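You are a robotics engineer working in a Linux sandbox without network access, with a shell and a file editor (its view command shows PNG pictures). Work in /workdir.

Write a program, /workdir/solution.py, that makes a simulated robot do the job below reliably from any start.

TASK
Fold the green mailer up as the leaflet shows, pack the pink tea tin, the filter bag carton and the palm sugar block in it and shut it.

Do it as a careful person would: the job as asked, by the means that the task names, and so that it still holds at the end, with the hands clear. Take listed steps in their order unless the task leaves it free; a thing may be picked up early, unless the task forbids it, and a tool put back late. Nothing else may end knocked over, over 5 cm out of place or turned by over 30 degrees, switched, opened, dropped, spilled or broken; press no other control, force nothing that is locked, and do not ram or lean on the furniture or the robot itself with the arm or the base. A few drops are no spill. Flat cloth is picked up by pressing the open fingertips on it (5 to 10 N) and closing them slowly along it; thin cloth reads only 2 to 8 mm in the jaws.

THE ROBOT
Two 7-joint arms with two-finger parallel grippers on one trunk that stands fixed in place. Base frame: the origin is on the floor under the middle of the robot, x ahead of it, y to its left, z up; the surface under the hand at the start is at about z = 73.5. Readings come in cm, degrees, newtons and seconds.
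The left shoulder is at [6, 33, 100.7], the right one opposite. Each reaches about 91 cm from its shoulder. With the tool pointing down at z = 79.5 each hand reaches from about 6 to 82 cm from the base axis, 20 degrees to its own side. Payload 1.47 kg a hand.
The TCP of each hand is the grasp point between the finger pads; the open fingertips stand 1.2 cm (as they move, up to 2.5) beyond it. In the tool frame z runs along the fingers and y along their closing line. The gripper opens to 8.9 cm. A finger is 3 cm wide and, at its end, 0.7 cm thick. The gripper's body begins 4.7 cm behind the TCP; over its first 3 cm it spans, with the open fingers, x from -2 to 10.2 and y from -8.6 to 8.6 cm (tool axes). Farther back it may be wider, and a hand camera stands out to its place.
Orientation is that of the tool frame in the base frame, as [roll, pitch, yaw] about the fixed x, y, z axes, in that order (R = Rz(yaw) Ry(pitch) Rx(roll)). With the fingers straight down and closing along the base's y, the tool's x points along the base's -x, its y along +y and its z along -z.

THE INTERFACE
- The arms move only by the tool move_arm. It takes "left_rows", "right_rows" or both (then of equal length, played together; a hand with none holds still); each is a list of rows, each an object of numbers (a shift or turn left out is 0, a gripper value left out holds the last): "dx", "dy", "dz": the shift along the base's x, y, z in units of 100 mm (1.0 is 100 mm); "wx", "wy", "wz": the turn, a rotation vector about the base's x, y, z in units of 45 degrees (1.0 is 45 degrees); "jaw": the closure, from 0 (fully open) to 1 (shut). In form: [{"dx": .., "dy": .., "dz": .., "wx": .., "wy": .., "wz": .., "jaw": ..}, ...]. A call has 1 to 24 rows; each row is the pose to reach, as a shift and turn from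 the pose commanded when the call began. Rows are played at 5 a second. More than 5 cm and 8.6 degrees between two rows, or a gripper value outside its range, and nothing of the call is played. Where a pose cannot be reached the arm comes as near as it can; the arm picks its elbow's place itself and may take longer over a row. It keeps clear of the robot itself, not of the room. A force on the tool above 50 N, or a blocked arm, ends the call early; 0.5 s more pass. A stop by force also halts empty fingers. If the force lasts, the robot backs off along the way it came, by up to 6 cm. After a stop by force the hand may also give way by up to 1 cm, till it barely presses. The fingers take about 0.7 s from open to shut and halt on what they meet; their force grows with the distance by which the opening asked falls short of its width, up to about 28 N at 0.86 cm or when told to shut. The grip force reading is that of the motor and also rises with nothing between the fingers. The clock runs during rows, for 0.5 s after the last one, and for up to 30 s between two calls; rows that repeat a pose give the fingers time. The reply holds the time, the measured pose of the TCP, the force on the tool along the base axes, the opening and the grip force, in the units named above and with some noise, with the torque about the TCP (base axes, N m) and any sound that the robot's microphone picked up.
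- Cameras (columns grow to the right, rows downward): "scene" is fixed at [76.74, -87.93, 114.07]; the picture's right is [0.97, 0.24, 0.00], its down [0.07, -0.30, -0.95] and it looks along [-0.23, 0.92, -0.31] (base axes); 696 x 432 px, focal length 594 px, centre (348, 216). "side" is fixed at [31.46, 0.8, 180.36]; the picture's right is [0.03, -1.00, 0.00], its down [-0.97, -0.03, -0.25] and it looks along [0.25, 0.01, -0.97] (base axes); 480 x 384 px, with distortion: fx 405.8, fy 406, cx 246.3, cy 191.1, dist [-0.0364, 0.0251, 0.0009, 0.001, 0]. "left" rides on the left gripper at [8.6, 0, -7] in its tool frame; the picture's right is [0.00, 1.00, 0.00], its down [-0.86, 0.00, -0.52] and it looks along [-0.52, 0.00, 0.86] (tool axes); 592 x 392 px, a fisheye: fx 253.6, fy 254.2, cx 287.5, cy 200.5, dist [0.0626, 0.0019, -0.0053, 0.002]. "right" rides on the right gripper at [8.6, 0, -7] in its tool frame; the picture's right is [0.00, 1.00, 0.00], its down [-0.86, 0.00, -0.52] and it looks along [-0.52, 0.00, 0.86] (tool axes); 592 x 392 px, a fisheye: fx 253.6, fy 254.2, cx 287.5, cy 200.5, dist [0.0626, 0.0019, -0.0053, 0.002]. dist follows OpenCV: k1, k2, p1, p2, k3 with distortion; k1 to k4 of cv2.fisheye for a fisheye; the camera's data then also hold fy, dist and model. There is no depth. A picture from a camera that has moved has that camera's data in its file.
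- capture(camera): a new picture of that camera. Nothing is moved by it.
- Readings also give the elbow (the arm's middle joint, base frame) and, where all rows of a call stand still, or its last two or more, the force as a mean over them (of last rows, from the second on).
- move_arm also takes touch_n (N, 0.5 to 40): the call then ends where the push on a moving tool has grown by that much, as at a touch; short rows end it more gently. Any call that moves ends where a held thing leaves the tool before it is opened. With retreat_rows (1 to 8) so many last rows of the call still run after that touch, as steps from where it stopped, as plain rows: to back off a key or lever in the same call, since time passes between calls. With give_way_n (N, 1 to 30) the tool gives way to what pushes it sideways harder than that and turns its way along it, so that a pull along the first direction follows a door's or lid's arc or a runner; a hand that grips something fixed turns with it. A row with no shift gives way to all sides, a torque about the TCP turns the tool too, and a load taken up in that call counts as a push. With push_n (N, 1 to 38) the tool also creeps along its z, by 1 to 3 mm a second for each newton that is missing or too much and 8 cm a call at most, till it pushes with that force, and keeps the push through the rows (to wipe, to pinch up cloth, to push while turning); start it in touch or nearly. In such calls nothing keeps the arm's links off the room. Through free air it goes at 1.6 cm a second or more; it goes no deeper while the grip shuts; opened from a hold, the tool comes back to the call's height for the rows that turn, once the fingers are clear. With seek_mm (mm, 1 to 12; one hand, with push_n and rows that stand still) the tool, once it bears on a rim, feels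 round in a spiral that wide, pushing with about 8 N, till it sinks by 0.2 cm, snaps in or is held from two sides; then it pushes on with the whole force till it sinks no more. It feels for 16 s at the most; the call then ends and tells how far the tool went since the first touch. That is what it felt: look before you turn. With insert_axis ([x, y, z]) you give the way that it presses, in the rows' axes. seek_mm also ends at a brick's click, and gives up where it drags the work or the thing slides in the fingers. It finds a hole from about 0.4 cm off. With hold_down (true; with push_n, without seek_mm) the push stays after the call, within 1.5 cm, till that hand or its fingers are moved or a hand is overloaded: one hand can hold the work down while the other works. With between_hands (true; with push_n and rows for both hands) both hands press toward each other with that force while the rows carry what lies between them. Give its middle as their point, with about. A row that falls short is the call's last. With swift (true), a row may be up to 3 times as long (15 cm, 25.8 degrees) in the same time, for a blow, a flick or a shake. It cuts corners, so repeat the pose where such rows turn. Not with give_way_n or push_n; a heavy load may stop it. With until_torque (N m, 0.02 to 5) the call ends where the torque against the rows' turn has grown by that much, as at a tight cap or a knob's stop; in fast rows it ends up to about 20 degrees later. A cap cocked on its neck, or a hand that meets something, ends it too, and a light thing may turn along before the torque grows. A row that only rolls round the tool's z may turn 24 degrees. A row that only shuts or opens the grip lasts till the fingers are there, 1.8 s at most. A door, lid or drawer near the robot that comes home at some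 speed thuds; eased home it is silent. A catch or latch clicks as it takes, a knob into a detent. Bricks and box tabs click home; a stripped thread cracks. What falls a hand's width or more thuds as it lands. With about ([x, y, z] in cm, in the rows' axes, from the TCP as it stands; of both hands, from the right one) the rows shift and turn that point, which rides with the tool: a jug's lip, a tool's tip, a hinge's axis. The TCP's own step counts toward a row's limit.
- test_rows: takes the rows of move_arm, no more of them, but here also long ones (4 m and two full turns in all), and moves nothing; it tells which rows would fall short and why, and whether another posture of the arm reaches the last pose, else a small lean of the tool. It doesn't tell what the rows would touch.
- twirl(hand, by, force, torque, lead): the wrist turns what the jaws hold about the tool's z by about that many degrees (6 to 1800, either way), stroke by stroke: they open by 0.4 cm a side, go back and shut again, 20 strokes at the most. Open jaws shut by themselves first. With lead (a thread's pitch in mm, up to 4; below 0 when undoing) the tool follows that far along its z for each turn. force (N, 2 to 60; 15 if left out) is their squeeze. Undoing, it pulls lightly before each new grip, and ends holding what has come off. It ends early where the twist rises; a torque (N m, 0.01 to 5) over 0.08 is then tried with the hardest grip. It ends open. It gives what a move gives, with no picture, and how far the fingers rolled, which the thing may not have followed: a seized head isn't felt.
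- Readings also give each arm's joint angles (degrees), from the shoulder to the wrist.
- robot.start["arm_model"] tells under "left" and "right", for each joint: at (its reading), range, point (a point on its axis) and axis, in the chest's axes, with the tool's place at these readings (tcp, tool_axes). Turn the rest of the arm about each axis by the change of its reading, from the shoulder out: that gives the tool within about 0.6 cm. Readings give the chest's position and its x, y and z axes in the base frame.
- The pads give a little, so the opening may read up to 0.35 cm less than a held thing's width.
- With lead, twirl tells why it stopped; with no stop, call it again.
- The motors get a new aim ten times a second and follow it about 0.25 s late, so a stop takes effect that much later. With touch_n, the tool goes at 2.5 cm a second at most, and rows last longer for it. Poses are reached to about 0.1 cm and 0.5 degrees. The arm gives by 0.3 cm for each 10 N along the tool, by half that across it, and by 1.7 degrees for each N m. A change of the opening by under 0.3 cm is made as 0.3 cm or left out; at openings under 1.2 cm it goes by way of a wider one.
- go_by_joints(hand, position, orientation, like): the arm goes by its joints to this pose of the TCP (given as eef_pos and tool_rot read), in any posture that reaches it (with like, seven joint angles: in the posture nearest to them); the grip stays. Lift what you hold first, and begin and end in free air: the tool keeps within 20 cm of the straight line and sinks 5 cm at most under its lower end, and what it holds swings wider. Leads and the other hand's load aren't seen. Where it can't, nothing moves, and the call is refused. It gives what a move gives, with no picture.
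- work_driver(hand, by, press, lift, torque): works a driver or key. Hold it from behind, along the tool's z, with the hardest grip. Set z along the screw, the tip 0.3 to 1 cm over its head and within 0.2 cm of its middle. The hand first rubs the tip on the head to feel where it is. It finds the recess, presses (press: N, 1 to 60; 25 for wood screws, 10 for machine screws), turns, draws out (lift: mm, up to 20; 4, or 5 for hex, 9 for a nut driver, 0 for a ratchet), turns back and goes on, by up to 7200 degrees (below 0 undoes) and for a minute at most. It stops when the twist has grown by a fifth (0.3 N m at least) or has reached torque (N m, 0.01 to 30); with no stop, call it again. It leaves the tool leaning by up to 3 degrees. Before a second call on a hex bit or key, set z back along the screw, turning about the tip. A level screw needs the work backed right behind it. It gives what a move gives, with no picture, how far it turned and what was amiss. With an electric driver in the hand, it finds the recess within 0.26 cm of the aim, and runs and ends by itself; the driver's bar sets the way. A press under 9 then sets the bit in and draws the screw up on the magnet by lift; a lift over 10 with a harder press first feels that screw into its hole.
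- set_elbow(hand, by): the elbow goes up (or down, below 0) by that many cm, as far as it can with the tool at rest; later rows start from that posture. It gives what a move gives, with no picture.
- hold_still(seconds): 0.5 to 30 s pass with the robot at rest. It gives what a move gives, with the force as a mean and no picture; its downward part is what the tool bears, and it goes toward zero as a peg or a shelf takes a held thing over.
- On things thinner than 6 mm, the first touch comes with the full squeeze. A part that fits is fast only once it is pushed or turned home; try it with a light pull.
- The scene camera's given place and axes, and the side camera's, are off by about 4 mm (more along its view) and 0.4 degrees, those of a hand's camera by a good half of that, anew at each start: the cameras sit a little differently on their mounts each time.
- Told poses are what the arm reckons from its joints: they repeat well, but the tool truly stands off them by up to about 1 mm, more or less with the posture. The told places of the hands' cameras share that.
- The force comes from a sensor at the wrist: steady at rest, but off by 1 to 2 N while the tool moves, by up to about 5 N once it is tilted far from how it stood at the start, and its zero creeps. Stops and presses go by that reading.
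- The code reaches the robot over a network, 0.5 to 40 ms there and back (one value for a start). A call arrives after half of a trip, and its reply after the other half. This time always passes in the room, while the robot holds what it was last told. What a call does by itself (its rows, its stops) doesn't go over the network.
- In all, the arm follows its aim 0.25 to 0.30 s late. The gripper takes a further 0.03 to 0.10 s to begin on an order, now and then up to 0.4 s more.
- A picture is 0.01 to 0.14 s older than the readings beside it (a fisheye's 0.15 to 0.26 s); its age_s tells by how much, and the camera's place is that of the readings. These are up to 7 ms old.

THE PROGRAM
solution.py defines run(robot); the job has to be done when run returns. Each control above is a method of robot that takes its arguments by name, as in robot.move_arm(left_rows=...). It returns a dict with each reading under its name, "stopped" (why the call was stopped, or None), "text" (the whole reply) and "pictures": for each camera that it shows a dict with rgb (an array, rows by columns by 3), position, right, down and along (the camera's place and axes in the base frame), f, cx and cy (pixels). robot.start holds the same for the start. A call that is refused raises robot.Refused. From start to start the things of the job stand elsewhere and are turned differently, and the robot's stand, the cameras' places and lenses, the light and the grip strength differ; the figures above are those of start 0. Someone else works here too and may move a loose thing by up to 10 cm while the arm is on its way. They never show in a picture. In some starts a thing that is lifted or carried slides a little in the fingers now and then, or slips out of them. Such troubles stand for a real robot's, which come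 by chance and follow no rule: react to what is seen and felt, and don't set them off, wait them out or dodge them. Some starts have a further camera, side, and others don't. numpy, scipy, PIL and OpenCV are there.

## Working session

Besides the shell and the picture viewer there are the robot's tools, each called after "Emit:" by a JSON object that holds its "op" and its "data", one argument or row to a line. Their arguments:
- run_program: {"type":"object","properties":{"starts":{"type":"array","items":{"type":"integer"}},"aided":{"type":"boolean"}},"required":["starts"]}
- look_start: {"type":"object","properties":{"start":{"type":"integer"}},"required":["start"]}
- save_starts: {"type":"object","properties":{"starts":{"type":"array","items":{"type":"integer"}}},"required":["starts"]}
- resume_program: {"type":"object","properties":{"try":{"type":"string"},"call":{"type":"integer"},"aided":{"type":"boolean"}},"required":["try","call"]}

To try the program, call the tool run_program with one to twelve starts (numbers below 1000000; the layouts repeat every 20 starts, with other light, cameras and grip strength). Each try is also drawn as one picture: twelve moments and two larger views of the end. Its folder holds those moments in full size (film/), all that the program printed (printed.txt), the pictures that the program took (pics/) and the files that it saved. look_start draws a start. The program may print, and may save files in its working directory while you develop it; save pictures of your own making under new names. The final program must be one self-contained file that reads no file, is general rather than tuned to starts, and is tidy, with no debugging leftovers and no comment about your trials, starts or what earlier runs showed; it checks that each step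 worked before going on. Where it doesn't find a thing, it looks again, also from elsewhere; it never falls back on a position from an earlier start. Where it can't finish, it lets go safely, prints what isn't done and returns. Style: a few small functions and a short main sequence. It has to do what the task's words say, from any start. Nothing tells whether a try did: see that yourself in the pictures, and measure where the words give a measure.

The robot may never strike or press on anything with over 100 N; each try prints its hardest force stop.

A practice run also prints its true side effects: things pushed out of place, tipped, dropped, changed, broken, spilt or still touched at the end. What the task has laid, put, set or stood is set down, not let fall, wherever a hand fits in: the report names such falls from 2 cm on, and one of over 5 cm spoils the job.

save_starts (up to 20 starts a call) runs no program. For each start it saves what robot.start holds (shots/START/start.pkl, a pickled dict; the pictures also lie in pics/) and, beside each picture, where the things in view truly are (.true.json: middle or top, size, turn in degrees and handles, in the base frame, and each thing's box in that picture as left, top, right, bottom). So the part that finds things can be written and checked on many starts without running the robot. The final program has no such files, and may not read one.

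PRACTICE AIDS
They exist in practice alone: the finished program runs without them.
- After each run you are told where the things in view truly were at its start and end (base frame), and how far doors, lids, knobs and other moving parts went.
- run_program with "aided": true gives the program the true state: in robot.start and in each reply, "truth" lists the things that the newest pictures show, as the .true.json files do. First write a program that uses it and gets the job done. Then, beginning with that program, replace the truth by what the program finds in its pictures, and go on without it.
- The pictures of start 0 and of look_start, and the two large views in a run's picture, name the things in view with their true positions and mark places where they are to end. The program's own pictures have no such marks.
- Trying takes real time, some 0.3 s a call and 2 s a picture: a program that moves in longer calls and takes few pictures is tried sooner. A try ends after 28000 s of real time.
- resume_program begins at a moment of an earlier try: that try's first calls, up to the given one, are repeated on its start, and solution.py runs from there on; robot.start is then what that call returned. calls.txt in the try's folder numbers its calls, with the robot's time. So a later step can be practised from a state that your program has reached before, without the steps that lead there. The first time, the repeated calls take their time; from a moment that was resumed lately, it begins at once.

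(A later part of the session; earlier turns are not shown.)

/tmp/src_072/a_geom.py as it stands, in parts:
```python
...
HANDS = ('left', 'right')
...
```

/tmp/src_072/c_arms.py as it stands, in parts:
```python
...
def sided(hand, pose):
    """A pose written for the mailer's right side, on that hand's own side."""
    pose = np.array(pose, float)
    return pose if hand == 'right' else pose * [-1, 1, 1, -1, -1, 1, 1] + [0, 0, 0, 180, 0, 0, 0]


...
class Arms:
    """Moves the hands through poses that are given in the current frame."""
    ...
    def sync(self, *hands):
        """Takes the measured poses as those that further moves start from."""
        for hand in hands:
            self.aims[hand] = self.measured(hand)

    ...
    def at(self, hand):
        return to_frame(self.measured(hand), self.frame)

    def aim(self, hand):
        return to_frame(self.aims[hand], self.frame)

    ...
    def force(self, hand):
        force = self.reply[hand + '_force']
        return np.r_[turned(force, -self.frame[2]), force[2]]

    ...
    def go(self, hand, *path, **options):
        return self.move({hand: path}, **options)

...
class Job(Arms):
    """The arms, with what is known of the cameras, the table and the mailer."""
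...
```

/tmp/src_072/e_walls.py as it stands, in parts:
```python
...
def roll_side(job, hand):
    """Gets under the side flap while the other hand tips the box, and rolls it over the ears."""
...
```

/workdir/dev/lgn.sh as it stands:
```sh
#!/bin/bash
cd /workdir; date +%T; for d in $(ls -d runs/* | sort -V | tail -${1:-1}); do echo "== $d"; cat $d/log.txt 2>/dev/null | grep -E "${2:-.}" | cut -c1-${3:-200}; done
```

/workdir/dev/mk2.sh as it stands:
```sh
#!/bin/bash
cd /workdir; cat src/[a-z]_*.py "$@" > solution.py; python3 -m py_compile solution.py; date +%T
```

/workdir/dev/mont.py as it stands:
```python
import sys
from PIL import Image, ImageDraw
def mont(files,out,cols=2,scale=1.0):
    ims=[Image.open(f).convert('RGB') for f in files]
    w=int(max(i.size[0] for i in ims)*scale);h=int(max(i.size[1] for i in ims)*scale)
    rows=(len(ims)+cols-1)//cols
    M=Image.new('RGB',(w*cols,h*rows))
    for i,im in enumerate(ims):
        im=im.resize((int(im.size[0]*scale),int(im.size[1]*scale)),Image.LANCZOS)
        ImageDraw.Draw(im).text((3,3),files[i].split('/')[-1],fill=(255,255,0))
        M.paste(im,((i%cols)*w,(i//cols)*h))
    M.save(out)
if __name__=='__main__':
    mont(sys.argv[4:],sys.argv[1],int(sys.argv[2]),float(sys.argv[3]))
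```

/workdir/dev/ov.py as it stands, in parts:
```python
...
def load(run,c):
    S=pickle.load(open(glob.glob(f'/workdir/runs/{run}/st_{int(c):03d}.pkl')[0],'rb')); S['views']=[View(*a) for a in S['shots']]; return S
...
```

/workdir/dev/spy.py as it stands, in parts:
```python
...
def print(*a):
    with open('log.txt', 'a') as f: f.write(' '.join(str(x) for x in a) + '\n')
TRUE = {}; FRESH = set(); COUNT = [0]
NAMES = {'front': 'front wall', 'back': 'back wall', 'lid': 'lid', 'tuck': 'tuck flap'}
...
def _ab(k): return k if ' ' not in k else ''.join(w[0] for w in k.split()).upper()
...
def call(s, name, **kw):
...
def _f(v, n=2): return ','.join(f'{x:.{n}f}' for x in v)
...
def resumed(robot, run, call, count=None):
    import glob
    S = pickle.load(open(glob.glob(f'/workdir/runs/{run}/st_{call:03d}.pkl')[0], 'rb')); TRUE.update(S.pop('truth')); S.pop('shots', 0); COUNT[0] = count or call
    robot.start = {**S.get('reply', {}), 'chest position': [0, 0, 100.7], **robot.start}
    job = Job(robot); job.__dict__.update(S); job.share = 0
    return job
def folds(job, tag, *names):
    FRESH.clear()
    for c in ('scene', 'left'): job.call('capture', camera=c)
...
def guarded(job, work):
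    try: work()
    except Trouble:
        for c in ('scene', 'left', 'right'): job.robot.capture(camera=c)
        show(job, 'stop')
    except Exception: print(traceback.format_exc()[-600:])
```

```bash
cd /workdir && for s in 69 80 73; do echo == $s; grep -E "^#(1[2-9][0-9]) |step|!|TROUBLE" runs/073_start$s/log.txt | sed -n 1,32p | cut -c1-220; done; ls runs/073_start69/
```

```text
== 69
step survey  True #4
step calibrate  True #57
step raise_front  True #86
step raise_back  True #119
#123 194s overview [64.1,11.7,1.3] q0.95 err[0.17,0.13 0.3]
#127 198s confirm [64.1,11.8,2.1] q0.83 err[0.22,0.21 1.1]
#136 216s stand_by [50.7,21.8,-89.9] q0.92 err[-0.00,0.16 0.1]
#139 219s confirm [50.6,21.7,-89.6] q0.79 err[0.05,0.11 0.4]
#142 222s steady [50.4,21.7,-89.7] q0.80 err[0.10,-0.08 -0.7]
#154 252s close_side [50.4,21.7,-89.2] q0.74 err[-0.05,-0.10 -0.2] front=84/89.7
   TROUBLE 165 the tabs of the left wall did not click home < roll_side:865 close_side:885
#168 284s stop L[-9.13,-3.27,9.77] F[0.5,-0.5,0.1] R[3.99,-5.67,3.37] F[-0.2,0.0,-0.8]
#174 293s overview [51.0,21.9,-90.7] q0.63 err[-0.16,0.37 -0.7] LO=0/89.8 LT=0/69.5 LI=0/109.0
#178 297s stand_by [51.1,21.8,-90.6] q0.65 err[-0.12,0.51 -0.6] LO=0/89.8 LT=0/69.5 LI=0/109.0
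#181 300s confirm [51.7,21.7,-89.8] q0.54 err[-0.03,1.09 0.2] front=83/89.6 back=90/84.4 LT=0/69.5 LI=0/109.0
   TROUBLE 184 the mailer is not seen < steady:806 take_sides:873
#184 303s steady [51.7,21.7,-89.8] q0.38 err[-0.04,0.29 0.2] front=83/90.0 back=90/84.3 LO=0/89.9 LT=0/69.5 LI=0/109.0
#187 303s stop L[-18.16,-4.36,27.99] F[0.4,-0.1,-0.1] R[3.84,-6.15,3.12] F[0.1,-0.3,0.2]
#193 310s overview [52.3,21.7,-90.3] q0.62 err[-0.04,0.87 -0.3] front=85/90.0 LO=0/89.8 LT=0/69.5 LI=0/109.0
#197 314s overview [51.8,21.9,-90.6] q0.61 err[-0.17,0.45 -0.6] LO=0/89.8 LT=0/69.5 LI=0/109.0
   TROUBLE 215 the mailer is not seen < steady:806 take_sides:873
   TROUBLE 234 the mailer is not seen < steady:806 take_sides:873
   TROUBLE 265 the mailer is not seen < steady:806 take_sides:873
   TROUBLE 284 the mailer is not seen < steady:806 take_sides:873
   TROUBLE 300 the mailer is not seen < confirm:545 grip_front:792
   TROUBLE 319 the mailer is not seen < steady:806 take_sides:873
step close_side left False #326
== 80
step survey  True #5
step calibrate  True #58
step raise_front  True #85
step raise_back  True #119
#123 196s overview [52.6,7.3,1.5] q0.98 err[0.00,-0.03 0.5]
#127 201s confirm [52.7,7.5,1.6] q0.77 err[0.07,0.20 0.6]
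#136 221s stand_by [47.6,15.0,-89.8] q0.85 err[-0.04,-0.07 0.2] front=94/88.7
#139 223s confirm [47.7,15.0,-89.8] q0.85 err[0.00,-0.02 0.2] RBE=-21/-15.2
#142 226s steady [47.4,15.1,-89.9] q0.79 err[0.10,-0.21 0.1] RBE=-21/-15.2
#154 259s close_side [47.4,14.9,-89.6] q0.84 err[0.15,-0.22 0.4]
   TROUBLE 165 the tabs of the left wall did not click home < roll_side:865 close_side:885
#168 296s stop L[-8.96,-3.06,10.01] F[0.1,0.6,0.9] R[3.99,-5.69,3.23] F[-1.1,0.5,1.3]
#174 304s overview [47.6,15.0,-89.9] q0.65 err[0.06,-0.04 0.1] LO=0/89.9 LT=0/69.4 LI=0/109.4
#178 309s stand_by [47.7,15.0,-89.9] q0.63 err[0.12,0.06 0.1] LO=0/89.9 LT=0/69.4 LI=0/109.4
#181 311s confirm [47.6,14.9,-90.3] q0.60 err[0.17,0.03 -0.3] LT=0/69.4 LI=0/109.4 RBE=-22/-15.5
   TROUBLE 184 the mailer is not seen < steady:806 take_sides:873
#184 314s steady [47.6,14.9,-90.3] q0.49 err[0.07,0.03 -0.3] LT=0/69.4 LI=0/109.3 RBE=-22/-15.5
#187 314s stop L[-18.08,-4.22,28.03] F[0.2,0.7,-0.1] R[3.98,-5.94,3.30] F[-0.1,-1.2,3.1]
#193 322s overview [47.9,15.0,-91.1] q0.73 err[-0.06,0.33 -1.1] LO=0/89.9 LT=0/69.4 LI=0/109.3
#197 327s stand_by [47.5,14.9,-90.3] q0.61 err[0.12,-0.07 -0.3] LO=0/89.9 LT=0/69.4 LI=0/109.3
   TROUBLE 203 the mailer is not seen < steady:806 take_sides:873
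   TROUBLE 234 the mailer is not seen < close_side:884
   TROUBLE 253 the mailer is not seen < steady:806 take_sides:873
   TROUBLE 272 the mailer is not seen < steady:806 take_sides:873
   TROUBLE 291 the mailer is not seen < steady:806 take_sides:873
   TROUBLE 310 the mailer is not seen < steady:806 take_sides:873
step close_side left False #317
== 73
step survey  True #5
step calibrate  True #45
step raise_front  True #72
step raise_back  True #102
#122 193s confirm [48.0,15.3,-89.8] q0.90 err[-0.21,0.01 0.2]
#125 195s steady [47.9,15.2,-90.0] q0.83 err[-0.14,-0.02 -0.0]
#137 226s close_side [47.8,15.1,-89.9] q0.86 err[-0.07,-0.07 0.1]
   ! 147 move_arm heard: click, click
step close_side left True #149
#154 267s stand_by [48.6,15.1,-91.3] q0.91 err[-0.15,0.49 -1.3]
#157 270s confirm [48.4,15.1,-90.8] q0.72 err[-0.12,0.26 -0.8]
#160 272s steady [48.3,14.9,-90.8] q0.78 err[-0.07,-0.01 0.2]
#170 295s close_side [48.3,15.0,-90.7] q0.84 err[-0.07,-0.04 0.3] RBE=85/92.8
   ! 180 move_arm heard: click, click
step close_side right True #182
#187 336s stand_by [48.7,14.9,-91.0] q0.90 err[-0.05,0.45 0.0]
#190 good palm s 1.71 0.0,0.1,-0.1,0.0 ([49.4, -30.6, 75.3], 0)
#193 good palm s 1.67 0.1,-0.0,-0.1,0.0 ([49.4, -30.6, 75.3], 0)
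#195 good palm s 1.79 0.1,-0.1,-0.3,0.0 ([49.4, -30.6, 75.3], 0)
step pack palm sugar block True #217
step pack pink tea tin True #253
step pack filter bag carton True #285
step crease_tuck  True #302
step fold_wing right True #318
step fold_wing left True #336
step shut  True #362
calls.txt
film
film.png
log.txt
pics
printed.txt
solution.py
st_004.pkl
st_009.pkl
st_017.pkl
st_022.pkl
st_030.pkl
st_035.pkl
st_043.pkl
st_057.pkl
st_062.pkl
st_066.pkl
st_078.pkl
st_086.pkl
st_090.pkl
st_093.pkl
st_096.pkl
st_111.pkl
st_119.pkl
st_123.pkl
st_127.pkl
st_136.pkl
st_139.pkl
st_142.pkl
st_154.pkl
st_174.pkl
st_178.pkl
st_181.pkl
st_184.pkl
st_193.pkl
st_197.pkl
st_201.pkl
st_209.pkl
st_212.pkl
st_215.pkl
st_224.pkl
st_228.pkl
st_231.pkl
st_234.pkl
st_243.pkl
st_247.pkl
st_251.pkl
st_259.pkl
st_262.pkl
st_265.pkl
st_274.pkl
st_278.pkl
st_281.pkl
st_284.pkl
st_293.pkl
st_297.pkl
st_300.pkl
st_309.pkl
st_313.pkl
st_316.pkl
st_319.pkl
st_326.pkl
```

```bash
cd /workdir && export OMP_NUM_THREADS=1 && cat dev/pv.py | head -30; python3 dev/pv.py 3 1 073_start69:153,154,166,167,168 073_start80:153,154,167,168; ls runs/073_start69/pics | sed -n 1,400p | grep -E "^(15|16)"
```

```text
"""python3 dev/pv.py COLS SCALE RUN:CALL .. : montage of the pictures of capture calls -> /tmp/m.png"""
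import sys,glob
sys.path.insert(0,'/workdir/dev')
from mont import mont
def picture_of(d,c):
    caps=[int(l.split()[0]) for l in open(f'/workdir/runs/{d}/calls.txt') if 'capture' in l]
    fs=sorted(glob.glob(f'/workdir/runs/{d}/pics/*.png'),key=lambda f:int(f.split('/')[-1].split('_')[0]))
    fs=[f for f in fs if not f.split('/')[-1].startswith('000')]
    return fs[caps.index(c)-len(caps)]
if __name__=='__main__':
    fs=[]
    for a in sys.argv[3:]:
        d,cs=a.split(':'); fs+=[picture_of(d,int(c)) for c in cs.split(',')]
    mont(fs,'/tmp/m.png',int(sys.argv[1]),float(sys.argv[2]))
150_right.json
150_right.png
153_left.json
153_left.png
154_right.json
154_right.png
163_left.json
163_left.png
164_right.json
164_right.png
167_left.json
167_left.png
168_right.json
168_right.png
```

View /tmp/m.png

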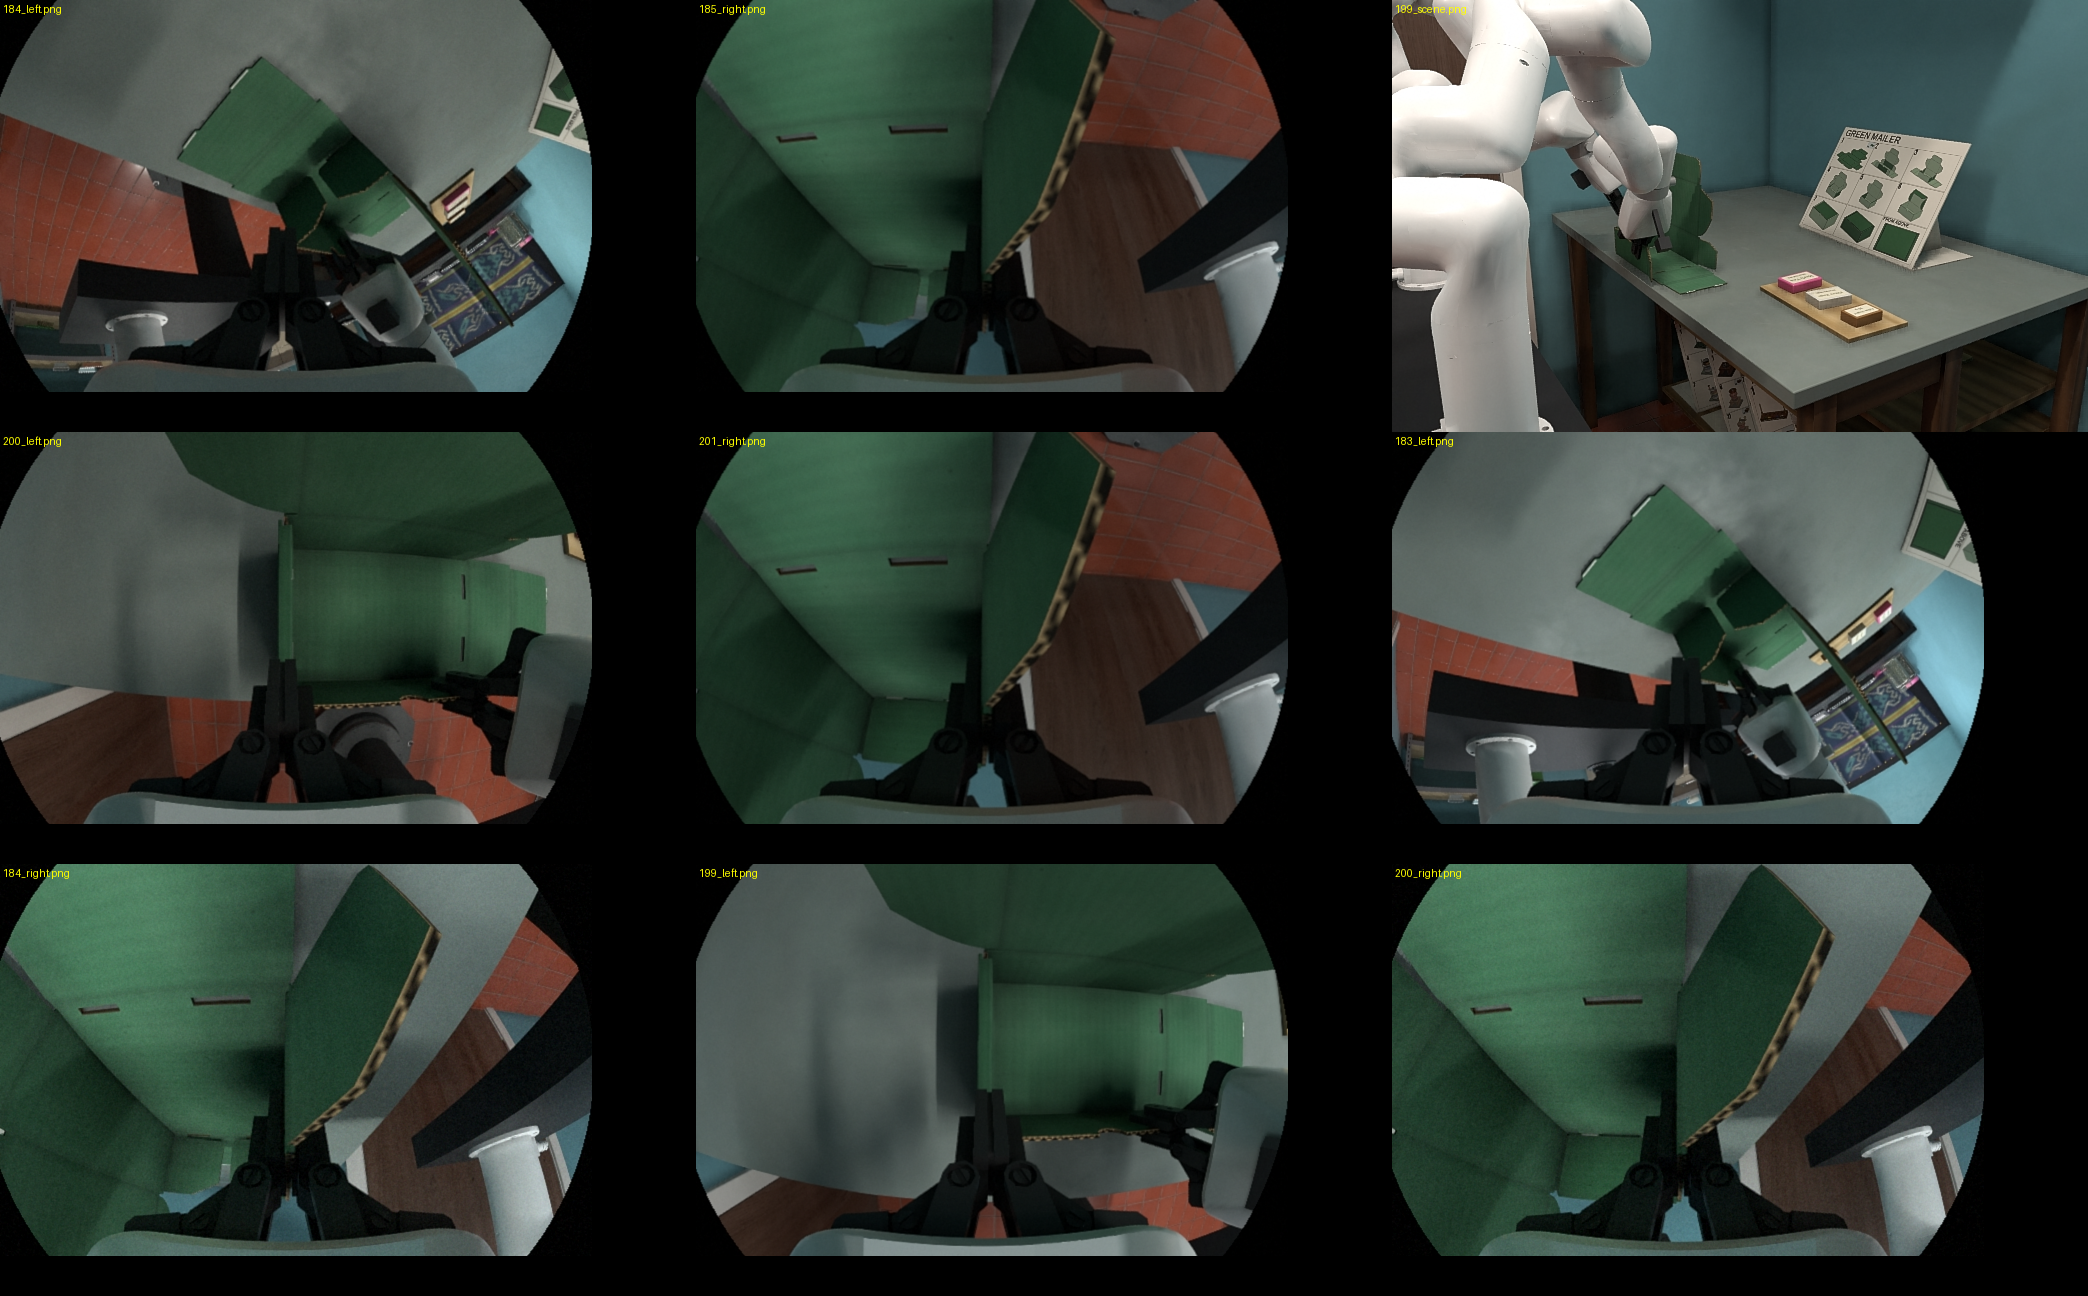

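```bash
cd /workdir && cat >> dev/spy.py <<'E'
def traced(job, *names, hands=HANDS):
    _move = Arms.move
    def move(s, *a, **k):
        r = _move(s, *a, **k)
        keep = s.reply['text']; FRESH.clear()
        for c in ('scene', 'left', 'right'): s.call('capture', camera=c)
        s.reply['text'] = keep
        print(f"#{COUNT[0]} {s.reply['time']:.0f}s L{traceback.extract_stack()[-3].lineno}", *[f"{h[0].upper()}[{_f(s.at(h)[:3])}] F[{_f(s.force(h), 0)}] o{s.reply[h + '_opening']:.1f}" for h in hands], *[f"{_ab(k)}={TRUE[NAMES[k]]['now']}" for k in names if NAMES[k] in FRESH])
        return r
    Arms.move = move
E
cat > dev/f3.py <<'E'
def run(robot):
    job = resumed(robot, '073_start69', 154)
    traced(job, 'front', 'back', 'left front ear', 'left back ear', 'left outer', 'left top', 'left inner', hands=['left'])
    def work():
        job.go('left', job.aim('left'))
        roll_side(job, 'left')
    guarded(job, work)
E
dev/mk2.sh dev/spy.py dev/f3.py
```

```text
20:06:04
```

Emit:
{"op": "resume_program", "data": {
  "try": "073_start69",
  "call": 154,
  "aided": true
}}

```text
start 69: the program ran to its end; ended at 286 s after 45 calls; force stops 0; side effects: mailer front is still touched; picture: runs/074_start69/film.png
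truly, at the start (base frame, cm): green mailer middle [58.9, 20.8, 73.6], turned -62.0 degrees; pink tea tin middle [66.2, -11.4, 75.4], turned -179.0 degrees; green mailer inside top [59.2, 21.0, 73.8], turned -62.0 degrees; filter bag carton middle [65.8, -20.3, 75.3], turned 172.0 degrees; palm sugar block middle [65.4, -29.3, 75.3], turned -180.0 degrees; green mailer left front ear middle [45.5, 26.7, 73.6], turned to -0.0 degrees (shut 90.0, open 0.0); green mailer front wall middle [50.9, 16.5, 73.6], turned to 0.0 degrees (shut 90.0, open 0.0); order board middle [65.8, -20.3, 73.9], turned 177.0 degrees; green mailer left outer wall middle [52.9, 31.8, 73.6], turned to -0.0 degrees (shut 90.0, open 0.0); green mailer left wall top middle [51.3, 34.8, 73.6], turned to 0.0 degrees (shut 90.0, open 0.0); green mailer left inner wall middle [49.6, 37.8, 73.6], turned to 0.0 degrees (shut 90.0, open 0.0); green mailer right front ear middle [56.6, 6.3, 73.6], turned to -0.0 degrees (shut 90.0, open 0.0); green mailer left back ear middle [61.2, 35.2, 73.6], turned to 0.0 degrees (shut 90.0, open 0.0); green mailer back wall middle [66.8, 25.1, 73.6], turned to -0.0 degrees (shut 90.0, open 0.0); green mailer right outer wall middle [64.8, 9.8, 73.6], turned to -0.0 degrees (shut 90.0, open 0.0); green mailer right inner wall middle [68.1, 3.7, 73.6], turned to 0.0 degrees (shut 90.0, open 0.0)
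truly, at the end (base frame, cm): green mailer middle [50.6, 21.7, 73.7], turned -90.0 degrees; pink tea tin middle [66.2, -11.4, 75.4], turned -179.0 degrees; green mailer inside top [51.0, 21.7, 73.8], turned -90.0 degrees; filter bag carton middle [65.8, -20.3, 75.3], turned 172.0 degrees; palm sugar block middle [65.4, -29.3, 75.3], turned -180.0 degrees; green mailer front wall middle [44.7, 21.7, 76.8], turned to 89.8 degrees (shut 90.0, open 0.0); green mailer right front ear middle [44.0, 10.2, 76.7], turned to -17.4 degrees (shut 90.0, open 0.0); green mailer left wall top middle [50.5, 30.8, 79.9], turned to 94.1 degrees (shut 90.0, open 0.0); green mailer left front ear middle [47.3, 30.7, 76.7], turned to 89.5 degrees (shut 90.0, open 0.0); green mailer left outer wall middle [50.5, 31.1, 76.8], turned to 89.6 degrees (shut 90.0, open 0.0); green mailer left inner wall middle [50.5, 30.4, 76.8], turned to 85.3 degrees (shut 90.0, open 0.0); green mailer right outer wall middle [50.7, 9.2, 73.7], turned to 0.6 degrees (shut 90.0, open 0.0); green mailer left lid wing middle [56.8, 32.3, 85.8], turned to 1.2 degrees (shut 90.0, open 0.0); green mailer left back ear middle [53.9, 30.8, 76.8], turned to 89.5 degrees (shut 90.0, open 0.0); green mailer back wall middle [56.6, 21.8, 76.8], turned to 88.0 degrees (shut 90.0, open 0.0); green mailer right wall top middle [50.7, 5.8, 73.7], turned to 0.3 degrees (shut 90.0, open 0.0)
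truly, parts that move: green mailer left front ear turns from 90 (shut) to 0 (open) degrees: -0 at the start, -38.8 to 152.5 on the way, 89.5 at the end; green mailer front wall turns from 90 (shut) to 0 (open) degrees: 0 at the start, 0 to 149.6 on the way, 89.8 at the end; green mailer left outer wall turns from 90 (shut) to 0 (open) degrees: -0 at the start, -0.2 to 90.4 on the way, 89.6 at the end; green mailer left wall top turns from 90 (shut) to 0 (open) degrees: 0 at the start, -0.5 to 94.9 on the way, 94.1 at the end; green mailer left inner wall turns from 90 (shut) to 0 (open) degrees: 0 at the start, 0 to 110 on the way, 85.3 at the end; green mailer right front ear turns from 90 (shut) to 0 (open) degrees: -0 at the start, -38.8 to 0.2 on the way, -17.4 at the end; green mailer left back ear turns from 90 (shut) to 0 (open) degrees: 0 at the start, -38.9 to 153.1 on the way, 89.5 at the end; green mailer back wall turns from 90 (shut) to 0 (open) degrees: -0 at the start, -0 to 151.2 on the way, 88 at the end
```

```bash
cd /workdir && dev/lgn.sh 1
```

```text
20:08:57
== runs/074_start69
#158 253s L1250 L[-20.92,0.17,11.95] F[0,-0,-1] o0.0 front=89.7 back=84.8 LFE=87.4 LT=-0.2 LI=0.2
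#162 255s L1251 L[-24.99,-0.01,1.28] F[0,-0,-1] o0.0 front=90.2 back=83.7 LFE=87.4 LO=0.0 LT=-0.2 LI=0.2
#166 256s L853 L[-21.70,-0.00,1.43] F[-1,-0,-1] o0.0 front=90.5 back=83.7 LFE=87.4 LBE=88.3 LO=2.0 LT=0.7 LI=0.7
#170 258s L1251 L[-21.11,0.02,2.55] F[-1,-0,-2] o0.0 front=89.6 back=83.4 LFE=87.4 LBE=88.2 LO=15.4 LT=9.3 LI=8.4
#174 262s L855 L[-4.84,-0.07,8.31] F[-1,-1,2] o0.0 front=89.4 back=82.7 LFE=90.0 LBE=90.1 LO=90.4 LT=68.4 LI=11.1
#178 264s L856 L[-7.99,0.01,7.03] F[2,1,2] o7.0 front=89.5 back=83.4 LFE=89.7 LBE=89.7 LO=90.1 LT=81.5 LI=14.5
#182 267s L857 L[-7.32,-0.08,1.72] F[2,-1,0] o4.4 front=89.8 back=84.5 LFE=89.6 LBE=89.5 LO=89.8 LT=91.4 LI=54.2
#187 279s L860 L[-8.95,-0.06,2.17] F[0,-4,7] o1.0 front=89.6 back=84.9 LFE=89.6 LBE=89.6 LO=90.0 LT=70.1 LI=110.0
#191 283s L861 L[-8.55,-0.01,7.72] F[1,-1,0] o0.0 front=89.7 back=84.8 LFE=89.5 LBE=89.5 LO=89.7 LT=76.7 LI=102.5
   ! 192 move_arm heard: click, click
#195 285s L862 L[-8.37,0.35,7.19] F[2,1,5] o0.0 front=89.5 back=87.9 LFE=89.5 LBE=89.5 LO=89.6 LT=94.9 LI=85.5
#199 286s L863 L[-9.14,-3.37,9.88] F[0,-1,-0] o0.0 front=89.8 back=88.0 LFE=89.5 LBE=89.5 LO=89.6 LT=94.1 LI=85.3
```

```bash
cd /workdir && grep -n "at(8.6" /tmp/src_064/e_walls.py /tmp/src_067/e_walls.py; for d in runs/068_* runs/067_* runs/073_*; do echo -n "$d: "; grep -E "click|step close_side" $d/log.txt | awk '{printf "%s ", ($1=="!") ? $2 : $NF}'; echo; done; grep -h "close_side \[" runs/073_*/log.txt | cut -c1-120
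```

```text
/tmp/src_064/e_walls.py:202:    job.go(hand, at(8.97, 1.8, gap=3), at(8.97, 1.8, gap=3), but(at(8.97, 9.5, gap=3), v=-1), at(8.6, 9), at(8.6, 7.7))
/tmp/src_064/e_walls.py:203:    job.go(hand, at(8.6, 6.1), at(8.6, 6.1), step=0.2)
/tmp/src_067/e_walls.py:202:    job.go(hand, at(8.97, 1.8, gap=3), at(8.97, 1.8, gap=3), but(at(8.97, 9.5, gap=3), v=-1), at(8.6, 9), at(8.6, 7.7))
/tmp/src_067/e_walls.py:203:    job.go(hand, at(8.6, 6.1), at(8.6, 6.1), step=0.2, touch_n=18)
runs/068_start49: 166 #168 198 #201 
runs/068_start51: 179 #181 213 #215 
runs/068_start52: 188 #190 221 #223 
runs/068_start54: 136 #138 170 #172 
runs/068_start59: 174 #176 207 #209 
runs/068_start60: 147 #149 180 #182 
runs/068_start61: 148 #150 181 #183 
runs/068_start62: 152 #154 185 #187 
runs/068_start63: 147 #149 180 #182 
runs/068_start65: 149 #151 182 #184 
runs/068_start66: 150 #152 183 #185 
runs/068_start68: 134 #136 167 #169 
runs/067_start41: 150 #152 183 #185 
runs/067_start43: 131 #133 165 #167 
runs/067_start49: 165 #167 199 #201 
runs/067_start50: 191 #193 224 #226 
runs/067_start53: 145 #147 178 #180 
runs/067_start54: 137 #139 170 #172 
runs/067_start55: 165 #167 198 #200 
runs/067_start56: 136 #138 168 #171 
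runs/067_start57: 191 #194 226 #228 
runs/067_start58: 149 #151 182 #184 
runs/073_start69: close_side:885 home #326 
runs/073_start70: 209 #211 243 #245 
runs/073_start71: 189 #191 222 #224 
runs/073_start72: 174 #176 207 #209 
runs/073_start73: 147 #149 180 #182 
runs/073_start74: 136 #138 169 #171 
runs/073_start75: 162 #164 195 #197 
runs/073_start76: 133 #135 166 #168 
runs/073_start77: 177 #179 211 #213 
runs/073_start78: 147 #149 180 #182 
runs/073_start79: 161 #164 195 #197 
runs/073_start80: close_side:885 home #317 
#154 252s close_side [50.4,21.7,-89.2] q0.74 err[-0.05,-0.10 -0.2] front=84/89.7
#199 326s close_side [47.9,30.5,-88.8] q0.89 err[0.13,-0.15 0.2]
#232 395s close_side [47.9,30.6,-88.2] q0.84 err[-0.08,-0.02 0.8] RBE=85/92.6
#179 315s close_side [50.6,24.1,-89.9] q0.84 err[0.03,0.08 0.1]
#212 386s close_side [50.7,24.0,-90.6] q0.83 err[0.05,-0.07 0.4] RBE=86/92.7
#164 276s close_side [47.8,19.6,-90.8] q0.84 err[-0.02,-0.22 -0.8]
#197 346s close_side [47.9,19.6,-90.3] q0.84 err[0.01,-0.12 0.7] RBE=85/92.1
#137 226s close_side [47.8,15.1,-89.9] q0.86 err[-0.07,-0.07 0.1]
#170 295s close_side [48.3,15.0,-90.7] q0.84 err[-0.07,-0.04 0.3] RBE=85/92.8
#126 210s close_side [47.4,15.2,-90.0] q0.83 err[-0.01,-0.21 -0.0]
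#159 279s close_side [47.6,15.2,-90.8] q0.70 err[-0.07,-0.04 0.2] RBE=85/92.6
#152 254s close_side [47.3,25.2,-89.9] q0.72 err[0.12,-0.20 0.1]
#185 323s close_side [47.8,25.2,-91.0] q0.85 err[0.03,-0.10 0.0] RBE=85/93.0
#123 212s close_side [47.5,22.1,-89.8] q0.83 err[-0.01,-0.17 0.2] RBE=-22/-14.9
#156 278s close_side [47.7,22.1,-90.4] q0.94 err[-0.03,0.01 -0.4] RBE=85/92.3
#167 304s close_side [47.6,15.1,-89.7] q0.82 err[-0.03,-0.05 0.3]
#200 370s close_side [48.0,15.0,-90.4] q0.82 err[0.07,-0.02 0.6] RBE=85/92.6
#137 233s close_side [48.0,23.3,-89.1] q0.86 err[0.07,-0.08 -0.1]
#170 309s close_side [48.3,23.2,-90.0] q0.88 err[-0.02,0.00 0.0] RBE=85/92.4
#152 253s close_side [47.4,32.1,-90.8] q0.81 err[0.21,-0.17 -0.8] tilt1
#185 321s close_side [47.5,32.1,-91.0] q0.88 err[0.07,-0.12 0.0] RBE=85/92.2
#154 259s close_side [47.4,14.9,-89.6] q0.84 err[0.15,-0.22 0.4]
#234 382s close_side [47.2,14.8,-91.9] q0.49 err[-0.43,-0.08 -0.9] tilt1 LT=0/52.0 LI=0/61.8 RBE=-21/-15.4
```

```bash
cd /workdir && cat > dev/f3.py <<'E'
def run(robot):
    job = resumed(robot, '073_start69', 154, 163)
    job.gap['left'] = 0; job.sync(*HANDS)
    hand = 'left'
    def at(u, z, lean_u=0, lean_v=-28, gap=0):
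        return sided(hand, [u, 0, z, 90, lean_u, lean_v, gap])
    traced(job, 'front', 'back', 'left front ear', 'left back ear', 'left outer', 'left top', 'left inner', hands=['left'])
    def work():
        for z in (7.7, 7.4, 7.2, 7.0, 6.8, 6.6, 6.4, 6.2, 6.0):
            job.go(hand, at(8.6, z), at(8.6, z), at(8.6, z))
        job.go(hand, at(8.6, 8))
    guarded(job, work)
E
dev/mk2.sh dev/spy.py dev/f3.py
```

```text
20:09:36
```

Emit:
{"op": "resume_program", "data": {
  "try": "073_start69",
  "call": 163,
  "aided": true
}}

```text
start 69: the program ran to its end; ended at 284 s after 4 calls; force stops 1, the hardest at 52 N; side effects: mailer front is still touched; picture: runs/075_start69/film.png
truly, at the start (base frame, cm): green mailer middle [58.9, 20.8, 73.6], turned -62.0 degrees; pink tea tin middle [66.2, -11.4, 75.4], turned -179.0 degrees; green mailer inside top [59.2, 21.0, 73.8], turned -62.0 degrees; filter bag carton middle [65.8, -20.3, 75.3], turned 172.0 degrees; palm sugar block middle [65.4, -29.3, 75.3], turned -180.0 degrees; green mailer left front ear middle [45.5, 26.7, 73.6], turned to -0.0 degrees (shut 90.0, open 0.0); green mailer front wall middle [50.9, 16.5, 73.6], turned to 0.0 degrees (shut 90.0, open 0.0); order board middle [65.8, -20.3, 73.9], turned 177.0 degrees; green mailer left outer wall middle [52.9, 31.8, 73.6], turned to -0.0 degrees (shut 90.0, open 0.0); green mailer left wall top middle [51.3, 34.8, 73.6], turned to 0.0 degrees (shut 90.0, open 0.0); green mailer left inner wall middle [49.6, 37.8, 73.6], turned to 0.0 degrees (shut 90.0, open 0.0); green mailer right front ear middle [56.6, 6.3, 73.6], turned to -0.0 degrees (shut 90.0, open 0.0); green mailer left back ear middle [61.2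, 35.2, 73.6], turned to 0.0 degrees (shut 90.0, open 0.0); green mailer back wall middle [66.8, 25.1, 73.6], turned to -0.0 degrees (shut 90.0, open 0.0); green mailer right outer wall middle [64.8, 9.8, 73.6], turned to -0.0 degrees (shut 90.0, open 0.0); green mailer right inner wall middle [68.1, 3.7, 73.6], turned to 0.0 degrees (shut 90.0, open 0.0)
truly, at the end (base frame, cm): green mailer middle [50.1, 20.4, 73.7], turned -92.0 degrees; pink tea tin middle [66.2, -11.4, 75.4], turned -179.0 degrees; green mailer inside top [50.5, 20.4, 73.9], turned -92.0 degrees; filter bag carton middle [65.8, -20.3, 75.3], turned 172.0 degrees; palm sugar block middle [65.4, -29.3, 75.3], turned -180.0 degrees; green mailer front wall middle [44.1, 20.6, 76.8], turned to 88.6 degrees (shut 90.0, open 0.0); green mailer right front ear middle [43.0, 9.1, 76.7], turned to -17.4 degrees (shut 90.0, open 0.0); green mailer back wall middle [56.3, 20.2, 76.9], turned to 84.2 degrees (shut 90.0, open 0.0); green mailer left wall top middle [50.3, 29.4, 80.1], turned to 69.5 degrees (shut 90.0, open 0.0); green mailer lid middle [57.1, 20.2, 85.8], turned to 0.5 degrees (shut 90.0, open 0.0); green mailer left inner wall middle [50.3, 29.0, 77.1], turned to 109.1 degrees (shut 90.0, open 0.0); green mailer left outer wall middle [50.3, 29.7, 76.9], turned to 89.9 degrees (shut 90.0, open 0.0); green mailer left front ear middle [47.0, 29.5, 76.7], turned to 89.6 degrees (shut 90.0, open 0.0); green mailer right outer wall middle [49.7, 7.9, 73.8], turned to 0.7 degrees (shut 90.0, open 0.0); green mailer left back ear middle [53.9, 29.3, 77.0], turned to 89.5 degrees (shut 90.0, open 0.0); green mailer right wall top middle [49.6, 4.4, 73.9], turned to 0.2 degrees (shut 90.0,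 open 0.0)
truly, parts that move: green mailer left front ear turns from 90 (shut) to 0 (open) degrees: -0 at the start, -0 to 90 on the way, 89.6 at the end; green mailer front wall turns from 90 (shut) to 0 (open) degrees: 0 at the start, 0 to 90.5 on the way, 88.6 at the end; green mailer left outer wall turns from 90 (shut) to 0 (open) degrees: -0 at the start, -0 to 90.4 on the way, 89.9 at the end; green mailer left wall top turns from 90 (shut) to 0 (open) degrees: 0 at the start, -0.2 to 90.7 on the way, 69.5 at the end; green mailer left inner wall turns from 90 (shut) to 0 (open) degrees: 0 at the start, 0 to 111.2 on the way, 109.1 at the end; green mailer right front ear turns from 90 (shut) to 0 (open) degrees: -0 at the start, -17.5 to -0 on the way, -17.4 at the end; green mailer left back ear turns from 90 (shut) to 0 (open) degrees: 0 at the start, 0 to 90.1 on the way, 89.5 at the end; green mailer back wall turns from 90 (shut) to 0 (open) degrees: -0 at the start, -0 to 85.2 on the way, 84.2 at the end
```

```bash
cd /workdir && dev/lgn.sh 1
```

```text
20:10:19
== runs/075_start69
   TROUBLE 164 stopped in row 9 (left hand): the force on the tool passed its limit at 52 N (the readings are  < work:1255
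#164 284s stop L[1.12,0.91,7.03] F[1.0,-1.2,-0.3] R[5.24,-6.39,3.04] F[0.3,0.6,-0.4]
```

```bash
cd /workdir && python3 - <<'E'
s=open('dev/spy.py').read()
s=s.replace("job = Job(robot); job.__dict__.update(S); job.share = 0\n","job = Job(robot); job.__dict__.update(S); job.share = 0\n    if count:\n        job.reply = robot.start; job.gap = {h: job.reply[h + '_opening'] for h in HANDS}; job.sync(*HANDS)\n")
open('dev/spy.py','w').write(s)
E
sed -i "s/    job.gap\['left'\] = 0; job.sync(\*HANDS)/    job.gap['left'] = 0; job.sync(*HANDS); show(job, 'begin')/" dev/f3.py; dev/mk2.sh dev/spy.py dev/f3.py
```

```text
20:10:32
```

Emit:
{"op": "resume_program", "data": {
  "try": "073_start69",
  "call": 163,
  "aided": true
}}

```text
start 69: the program ran to its end; ended at 288 s after 24 calls; force stops 1, the hardest at 59 N; side effects: mailer front is still touched; mailer left roll is still touched; mailer left inner is still touched; picture: runs/076_start69/film.png
truly, at the start (base frame, cm): green mailer middle [58.9, 20.8, 73.6], turned -62.0 degrees; pink tea tin middle [66.2, -11.4, 75.4], turned -179.0 degrees; green mailer inside top [59.2, 21.0, 73.8], turned -62.0 degrees; filter bag carton middle [65.8, -20.3, 75.3], turned 172.0 degrees; palm sugar block middle [65.4, -29.3, 75.3], turned -180.0 degrees; green mailer left front ear middle [45.5, 26.7, 73.6], turned to -0.0 degrees (shut 90.0, open 0.0); green mailer front wall middle [50.9, 16.5, 73.6], turned to 0.0 degrees (shut 90.0, open 0.0); order board middle [65.8, -20.3, 73.9], turned 177.0 degrees; green mailer left outer wall middle [52.9, 31.8, 73.6], turned to -0.0 degrees (shut 90.0, open 0.0); green mailer left wall top middle [51.3, 34.8, 73.6], turned to 0.0 degrees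 (shut 90.0, open 0.0); green mailer left inner wall middle [49.6, 37.8, 73.6], turned to 0.0 degrees (shut 90.0, open 0.0); green mailer right front ear middle [56.6, 6.3, 73.6], turned to -0.0 degrees (shut 90.0, open 0.0); green mailer left back ear middle [61.2, 35.2, 73.6], turned to 0.0 degrees (shut 90.0, open 0.0); green mailer back wall middle [66.8, 25.1, 73.6], turned to -0.0 degrees (shut 90.0, open 0.0); green mailer right outer wall middle [64.8, 9.8, 73.6], turned to -0.0 degrees (shut 90.0, open 0.0); green mailer right inner wall middle [68.1, 3.7, 73.6], turned to 0.0 degrees (shut 90.0, open 0.0)
truly, at the end (base frame, cm): green mailer middle [50.9, 21.7, 73.6], turned -90.0 degrees; pink tea tin middle [66.2, -11.4, 75.4], turned -179.0 degrees; green mailer inside top [51.3, 21.7, 73.8], turned -90.0 degrees; filter bag carton middle [65.8, -20.3, 75.3], turned 172.0 degrees; palm sugar block middle [65.4, -29.3, 75.3], turned -180.0 degrees; green mailer left wall top middle [51.0, 30.7, 80.1], turned to 69.5 degrees (shut 90.0, open 0.0); green mailer front wall middle [45.0, 21.7, 76.8], turned to 89.0 degrees (shut 90.0, open 0.0); green mailer left inner wall middle [51.0, 30.3, 77.1], turned to 109.0 degrees (shut 90.0, open 0.0); green mailer left outer wall middle [51.0, 31.0, 76.8], turned to 89.9 degrees (shut 90.0, open 0.0); green mailer right front ear middle [44.1, 10.3, 76.7], turned to -17.4 degrees (shut 90.0, open 0.0); green mailer left back ear middle [54.6, 30.7, 76.9], turned to 89.6 degrees (shut 90.0, open 0.0); green mailer left lid wing middle [58.0, 32.2, 85.7], turned to 1.2 degrees (shut 90.0, open 0.0); green mailer right outer wall middle [50.9, 9.2, 73.7], turned to 0.5 degrees (shut 90.0, open 0.0); green mailer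 lid middle [57.9, 21.7, 85.6], turned to 0.5 degrees (shut 90.0, open 0.0); green mailer back wall middle [57.1, 21.7, 76.8], turned to 84.5 degrees (shut 90.0, open 0.0); green mailer right wall top middle [50.8, 5.7, 73.7], turned to 0.2 degrees (shut 90.0, open 0.0)
truly, parts that move: green mailer left front ear turns from 90 (shut) to 0 (open) degrees: -0 at the start, -0 to -0 on the way, -0 at the end; green mailer front wall turns from 90 (shut) to 0 (open) degrees: 0 at the start, 0 to 89.7 on the way, 89 at the end; green mailer left outer wall turns from 90 (shut) to 0 (open) degrees: -0 at the start, -0 to 89.9 on the way, 89.9 at the end; green mailer left wall top turns from 90 (shut) to 0 (open) degrees: 0 at the start, 0 to 69.6 on the way, 69.5 at the end; green mailer left inner wall turns from 90 (shut) to 0 (open) degrees: 0 at the start, 0 to 109.1 on the way, 109 at the end; green mailer right front ear turns from 90 (shut) to 0 (open) degrees: -0 at the start, -17.4 to -0 on the way, -17.4 at the end; green mailer left back ear turns from 90 (shut) to 0 (open) degrees: 0 at the start, 0 to 89.6 on the way, 89.6 at the end; green mailer back wall turns from 90 (shut) to 0 (open) degrees: -0 at the start, -0 to 84.6 on the way, 84.5 at the end
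```

```bash
cd /workdir && dev/lgn.sh 1
```

```text
20:11:07
== runs/076_start69
#163 281s begin L[-8.54,-0.04,7.78] F[0.8,-0.6,-0.1] R[4.00,-5.72,3.36] F[1.1,-0.5,3.4]
#167 282s L1257 L[-8.63,-0.01,7.76] F[1,-0,-0] o0.0 front=89.7 back=84.6 LBE=89.6 LO=89.9 LT=69.5 LI=109.1
#171 284s L1257 L[-8.60,0.08,7.51] F[1,-0,2] o0.0 front=89.7 back=84.6 LBE=89.5 LO=89.8 LT=69.6 LI=109.0
#175 285s L1257 L[-8.47,0.23,7.38] F[2,-5,12] o0.0 front=89.6 back=84.6 LBE=89.6 LO=89.9 LT=69.5 LI=109.0
#179 286s L1257 L[-8.47,0.29,7.33] F[2,-12,24] o0.0 front=89.5 back=84.6 LBE=89.6 LO=89.9 LT=69.6 LI=109.0
#183 287s L1257 L[-8.45,0.55,7.32] F[2,-9,28] o0.0 front=89.2 back=84.6 LBE=89.6 LO=89.9 LT=69.6 LI=108.9
   TROUBLE 184 stopped in row 3 (left hand): the force on the tool passed its limit at 59 N (the readings are  < work:1257
#184 288s stop L[-8.52,0.85,7.36] F[0.0,-4.0,11.8] R[3.93,-5.43,3.36] F[-0.6,1.1,2.2]
```

```bash
cd /workdir && cat > dev/v13.py <<'E'
import glob,pickle,re,sys
for d in sorted(glob.glob('runs/06[578]_*')+glob.glob('runs/073_*')+[x for a in sys.argv[1:] for x in glob.glob(f'runs/{a}_*')]):
    L=open(d+'/log.txt').read().split('\n')
    c=[l for l in L if 's close_side [' in l]
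    if not c: continue
    n=int(c[0].split()[0][1:]); S=pickle.load(open(f'{d}/st_{n:03d}.pkl','rb')); T=S['truth']
    rb=[l for l in L if 'step raise_back' in l][0]; m=int(rb.split('#')[1]); S0=pickle.load(open(f'{d}/st_{m:03d}.pkl','rb'))
    print(d[5:], 'after raise', S0['truth']['back wall']['now'], 'pre-roll back', T['back wall']['now'], 'seen %.1f'%S['seen']['back'], 'front', T['front wall']['now'], 'LBE', T['left back ear']['now'], 'LFE', T['left front ear']['now'], 'lid', T['lid']['now'], 'FAIL' if any('click home' in l for l in L) else '')
E
python3 dev/v13.py
```

```text
065_start40 after raise 88.4 pre-roll back 85.9 seen 87.0 front 89.9 LBE 89.2 LFE 86.0 lid 0.3 
065_start41 after raise 87.6 pre-roll back 85.8 seen 85.3 front 89.9 LBE 87.5 LFE 86.8 lid 0.8 
065_start42 after raise 88.0 pre-roll back 86.0 seen 86.0 front 89.8 LBE 89.0 LFE 88.6 lid 0.8 
065_start44 after raise 86.4 pre-roll back 84.7 seen 84.8 front 89.7 LBE 87.4 LFE 87.6 lid 1.0 
065_start45 after raise 88.9 pre-roll back 87.2 seen 87.0 front 90.0 LBE 87.9 LFE 86.6 lid 0.6 
065_start46 after raise 87.0 pre-roll back 84.6 seen 85.4 front 90.2 LBE 89.2 LFE 87.7 lid 0.6 
065_start47 after raise 88.1 pre-roll back 86.0 seen 86.5 front 90.3 LBE 89.5 LFE 87.9 lid 0.7 
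065_start48 after raise 87.1 pre-roll back 84.8 seen 84.9 front 90.0 LBE 87.7 LFE 86.8 lid 0.5 
067_start41 after raise 87.7 pre-roll back 86.4 seen 85.6 front 89.8 LBE 88.0 LFE 85.9 lid 0.4 
067_start43 after raise 88.8 pre-roll back 86.7 seen 86.9 front 90.2 LBE 89.4 LFE 85.9 lid 0.2 
067_start49 after raise 87.0 pre-roll back 85.1 seen 86.2 front 90.2 LBE 87.8 LFE 87.0 lid 0.7 
067_start50 after raise 88.3 pre-roll back 86.3 seen 86.9 front 89.8 LBE 89.0 LFE 85.7 lid 0.4 
067_start53 after raise 87.1 pre-roll back 84.8 seen 84.4 front 90.1 LBE 89.3 LFE 84.1 lid 0.2 
067_start54 after raise 87.5 pre-roll back 86.0 seen 85.4 front 89.7 LBE 88.6 LFE 89.1 lid 1.1 
067_start55 after raise 86.9 pre-roll back 86.5 seen 85.9 front 89.4 LBE 89.1 LFE 86.8 lid 0.7 
067_start56 after raise 87.8 pre-roll back 86.2 seen 85.8 front 89.7 LBE 88.5 LFE 87.3 lid 0.9 
067_start57 after raise 88.8 pre-roll back 89.2 seen 90.1 front 89.9 LBE 87.8 LFE 86.8 lid 0.6 
067_start58 after raise 87.1 pre-roll back 85.4 seen 84.7 front 89.9 LBE 87.9 LFE 85.7 lid 0.3 
068_start49 after raise 87.6 pre-roll back 86.5 seen 86.1 front 89.8 LBE 88.1 LFE 86.6 lid 0.3 
068_start51 after raise 87.8 pre-roll back 86.2 seen 86.6 front 90.0 LBE 89.4 LFE 85.4 lid -0.1 
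068_start52 after raise 87.5 pre-roll back 86.7 seen 86.6 front 89.4 LBE 89.2 LFE 86.5 lid 0.9 
068_start54 after raise 87.4 pre-roll back 86.6 seen 86.4 front 89.9 LBE 89.5 LFE 88.2 lid 0.8 
068_start59 after raise 88.1 pre-roll back 86.1 seen 86.9 front 90.3 LBE 88.2 LFE 87.0 lid 0.6 
068_start60 after raise 87.5 pre-roll back 87.3 seen 87.1 front 89.7 LBE 87.4 LFE 86.3 lid 0.5 
068_start61 after raise 89.0 pre-roll back 87.5 seen 88.5 front 89.9 LBE 88.4 LFE 87.3 lid 0.8 
068_start62 after raise 86.9 pre-roll back 85.6 seen 85.5 front 90.0 LBE 87.7 LFE 86.5 lid 0.5 
068_start63 after raise 89.3 pre-roll back 89.7 seen 89.7 front 89.7 LBE 89.2 LFE 86.7 lid 0.5 
068_start65 after raise 88.2 pre-roll back 86.1 seen 87.0 front 89.7 LBE 88.6 LFE 86.0 lid 0.5 
068_start66 after raise 88.0 pre-roll back 86.6 seen 86.6 front 89.8 LBE 88.2 LFE 87.4 lid 0.6 
068_start68 after raise 87.9 pre-roll back 87.2 seen 87.0 front 89.8 LBE 88.0 LFE 85.4 lid 0.2 
073_start69 after raise 86.9 pre-roll back 85.2 seen 85.8 front 89.7 LBE 88.3 LFE 87.4 lid 0.8 FAIL
073_start70 after raise 88.2 pre-roll back 86.8 seen 86.9 front 89.8 LBE 89.2 LFE 86.3 lid 0.1 
073_start71 after raise 86.5 pre-roll back 84.3 seen 85.7 front 89.8 LBE 88.3 LFE 87.7 lid 1.0 
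073_start72 after raise 87.9 pre-roll back 85.9 seen 86.3 front 89.7 LBE 88.7 LFE 88.3 lid 0.5 
073_start73 after raise 88.4 pre-roll back 87.0 seen 86.8 front 90.0 LBE 88.3 LFE 85.1 lid 0.3 
073_start74 after raise 87.8 pre-roll back 86.1 seen 85.9 front 89.9 LBE 89.2 LFE 87.6 lid 0.5 
073_start75 after raise 88.8 pre-roll back 86.9 seen 87.2 front 89.9 LBE 88.9 LFE 87.3 lid 0.9 
073_start76 after raise 86.5 pre-roll back 83.9 seen 84.6 front 90.0 LBE 88.5 LFE 85.7 lid 0.1 
073_start77 after raise 87.9 pre-roll back 85.9 seen 85.5 front 90.2 LBE 89.2 LFE 86.0 lid 0.4 
073_start78 after raise 87.0 pre-roll back 84.8 seen 85.1 front 90.2 LBE 89.7 LFE 85.8 lid 0.2 
073_start79 after raise 88.8 pre-roll back 88.3 seen 88.1 front 89.1 LBE 89.2 LFE 87.1 lid 0.8 
073_start80 after raise 87.4 pre-roll back 86.9 seen 85.9 front 90.2 LBE 87.5 LFE 86.8 lid 0.6 FAIL
```

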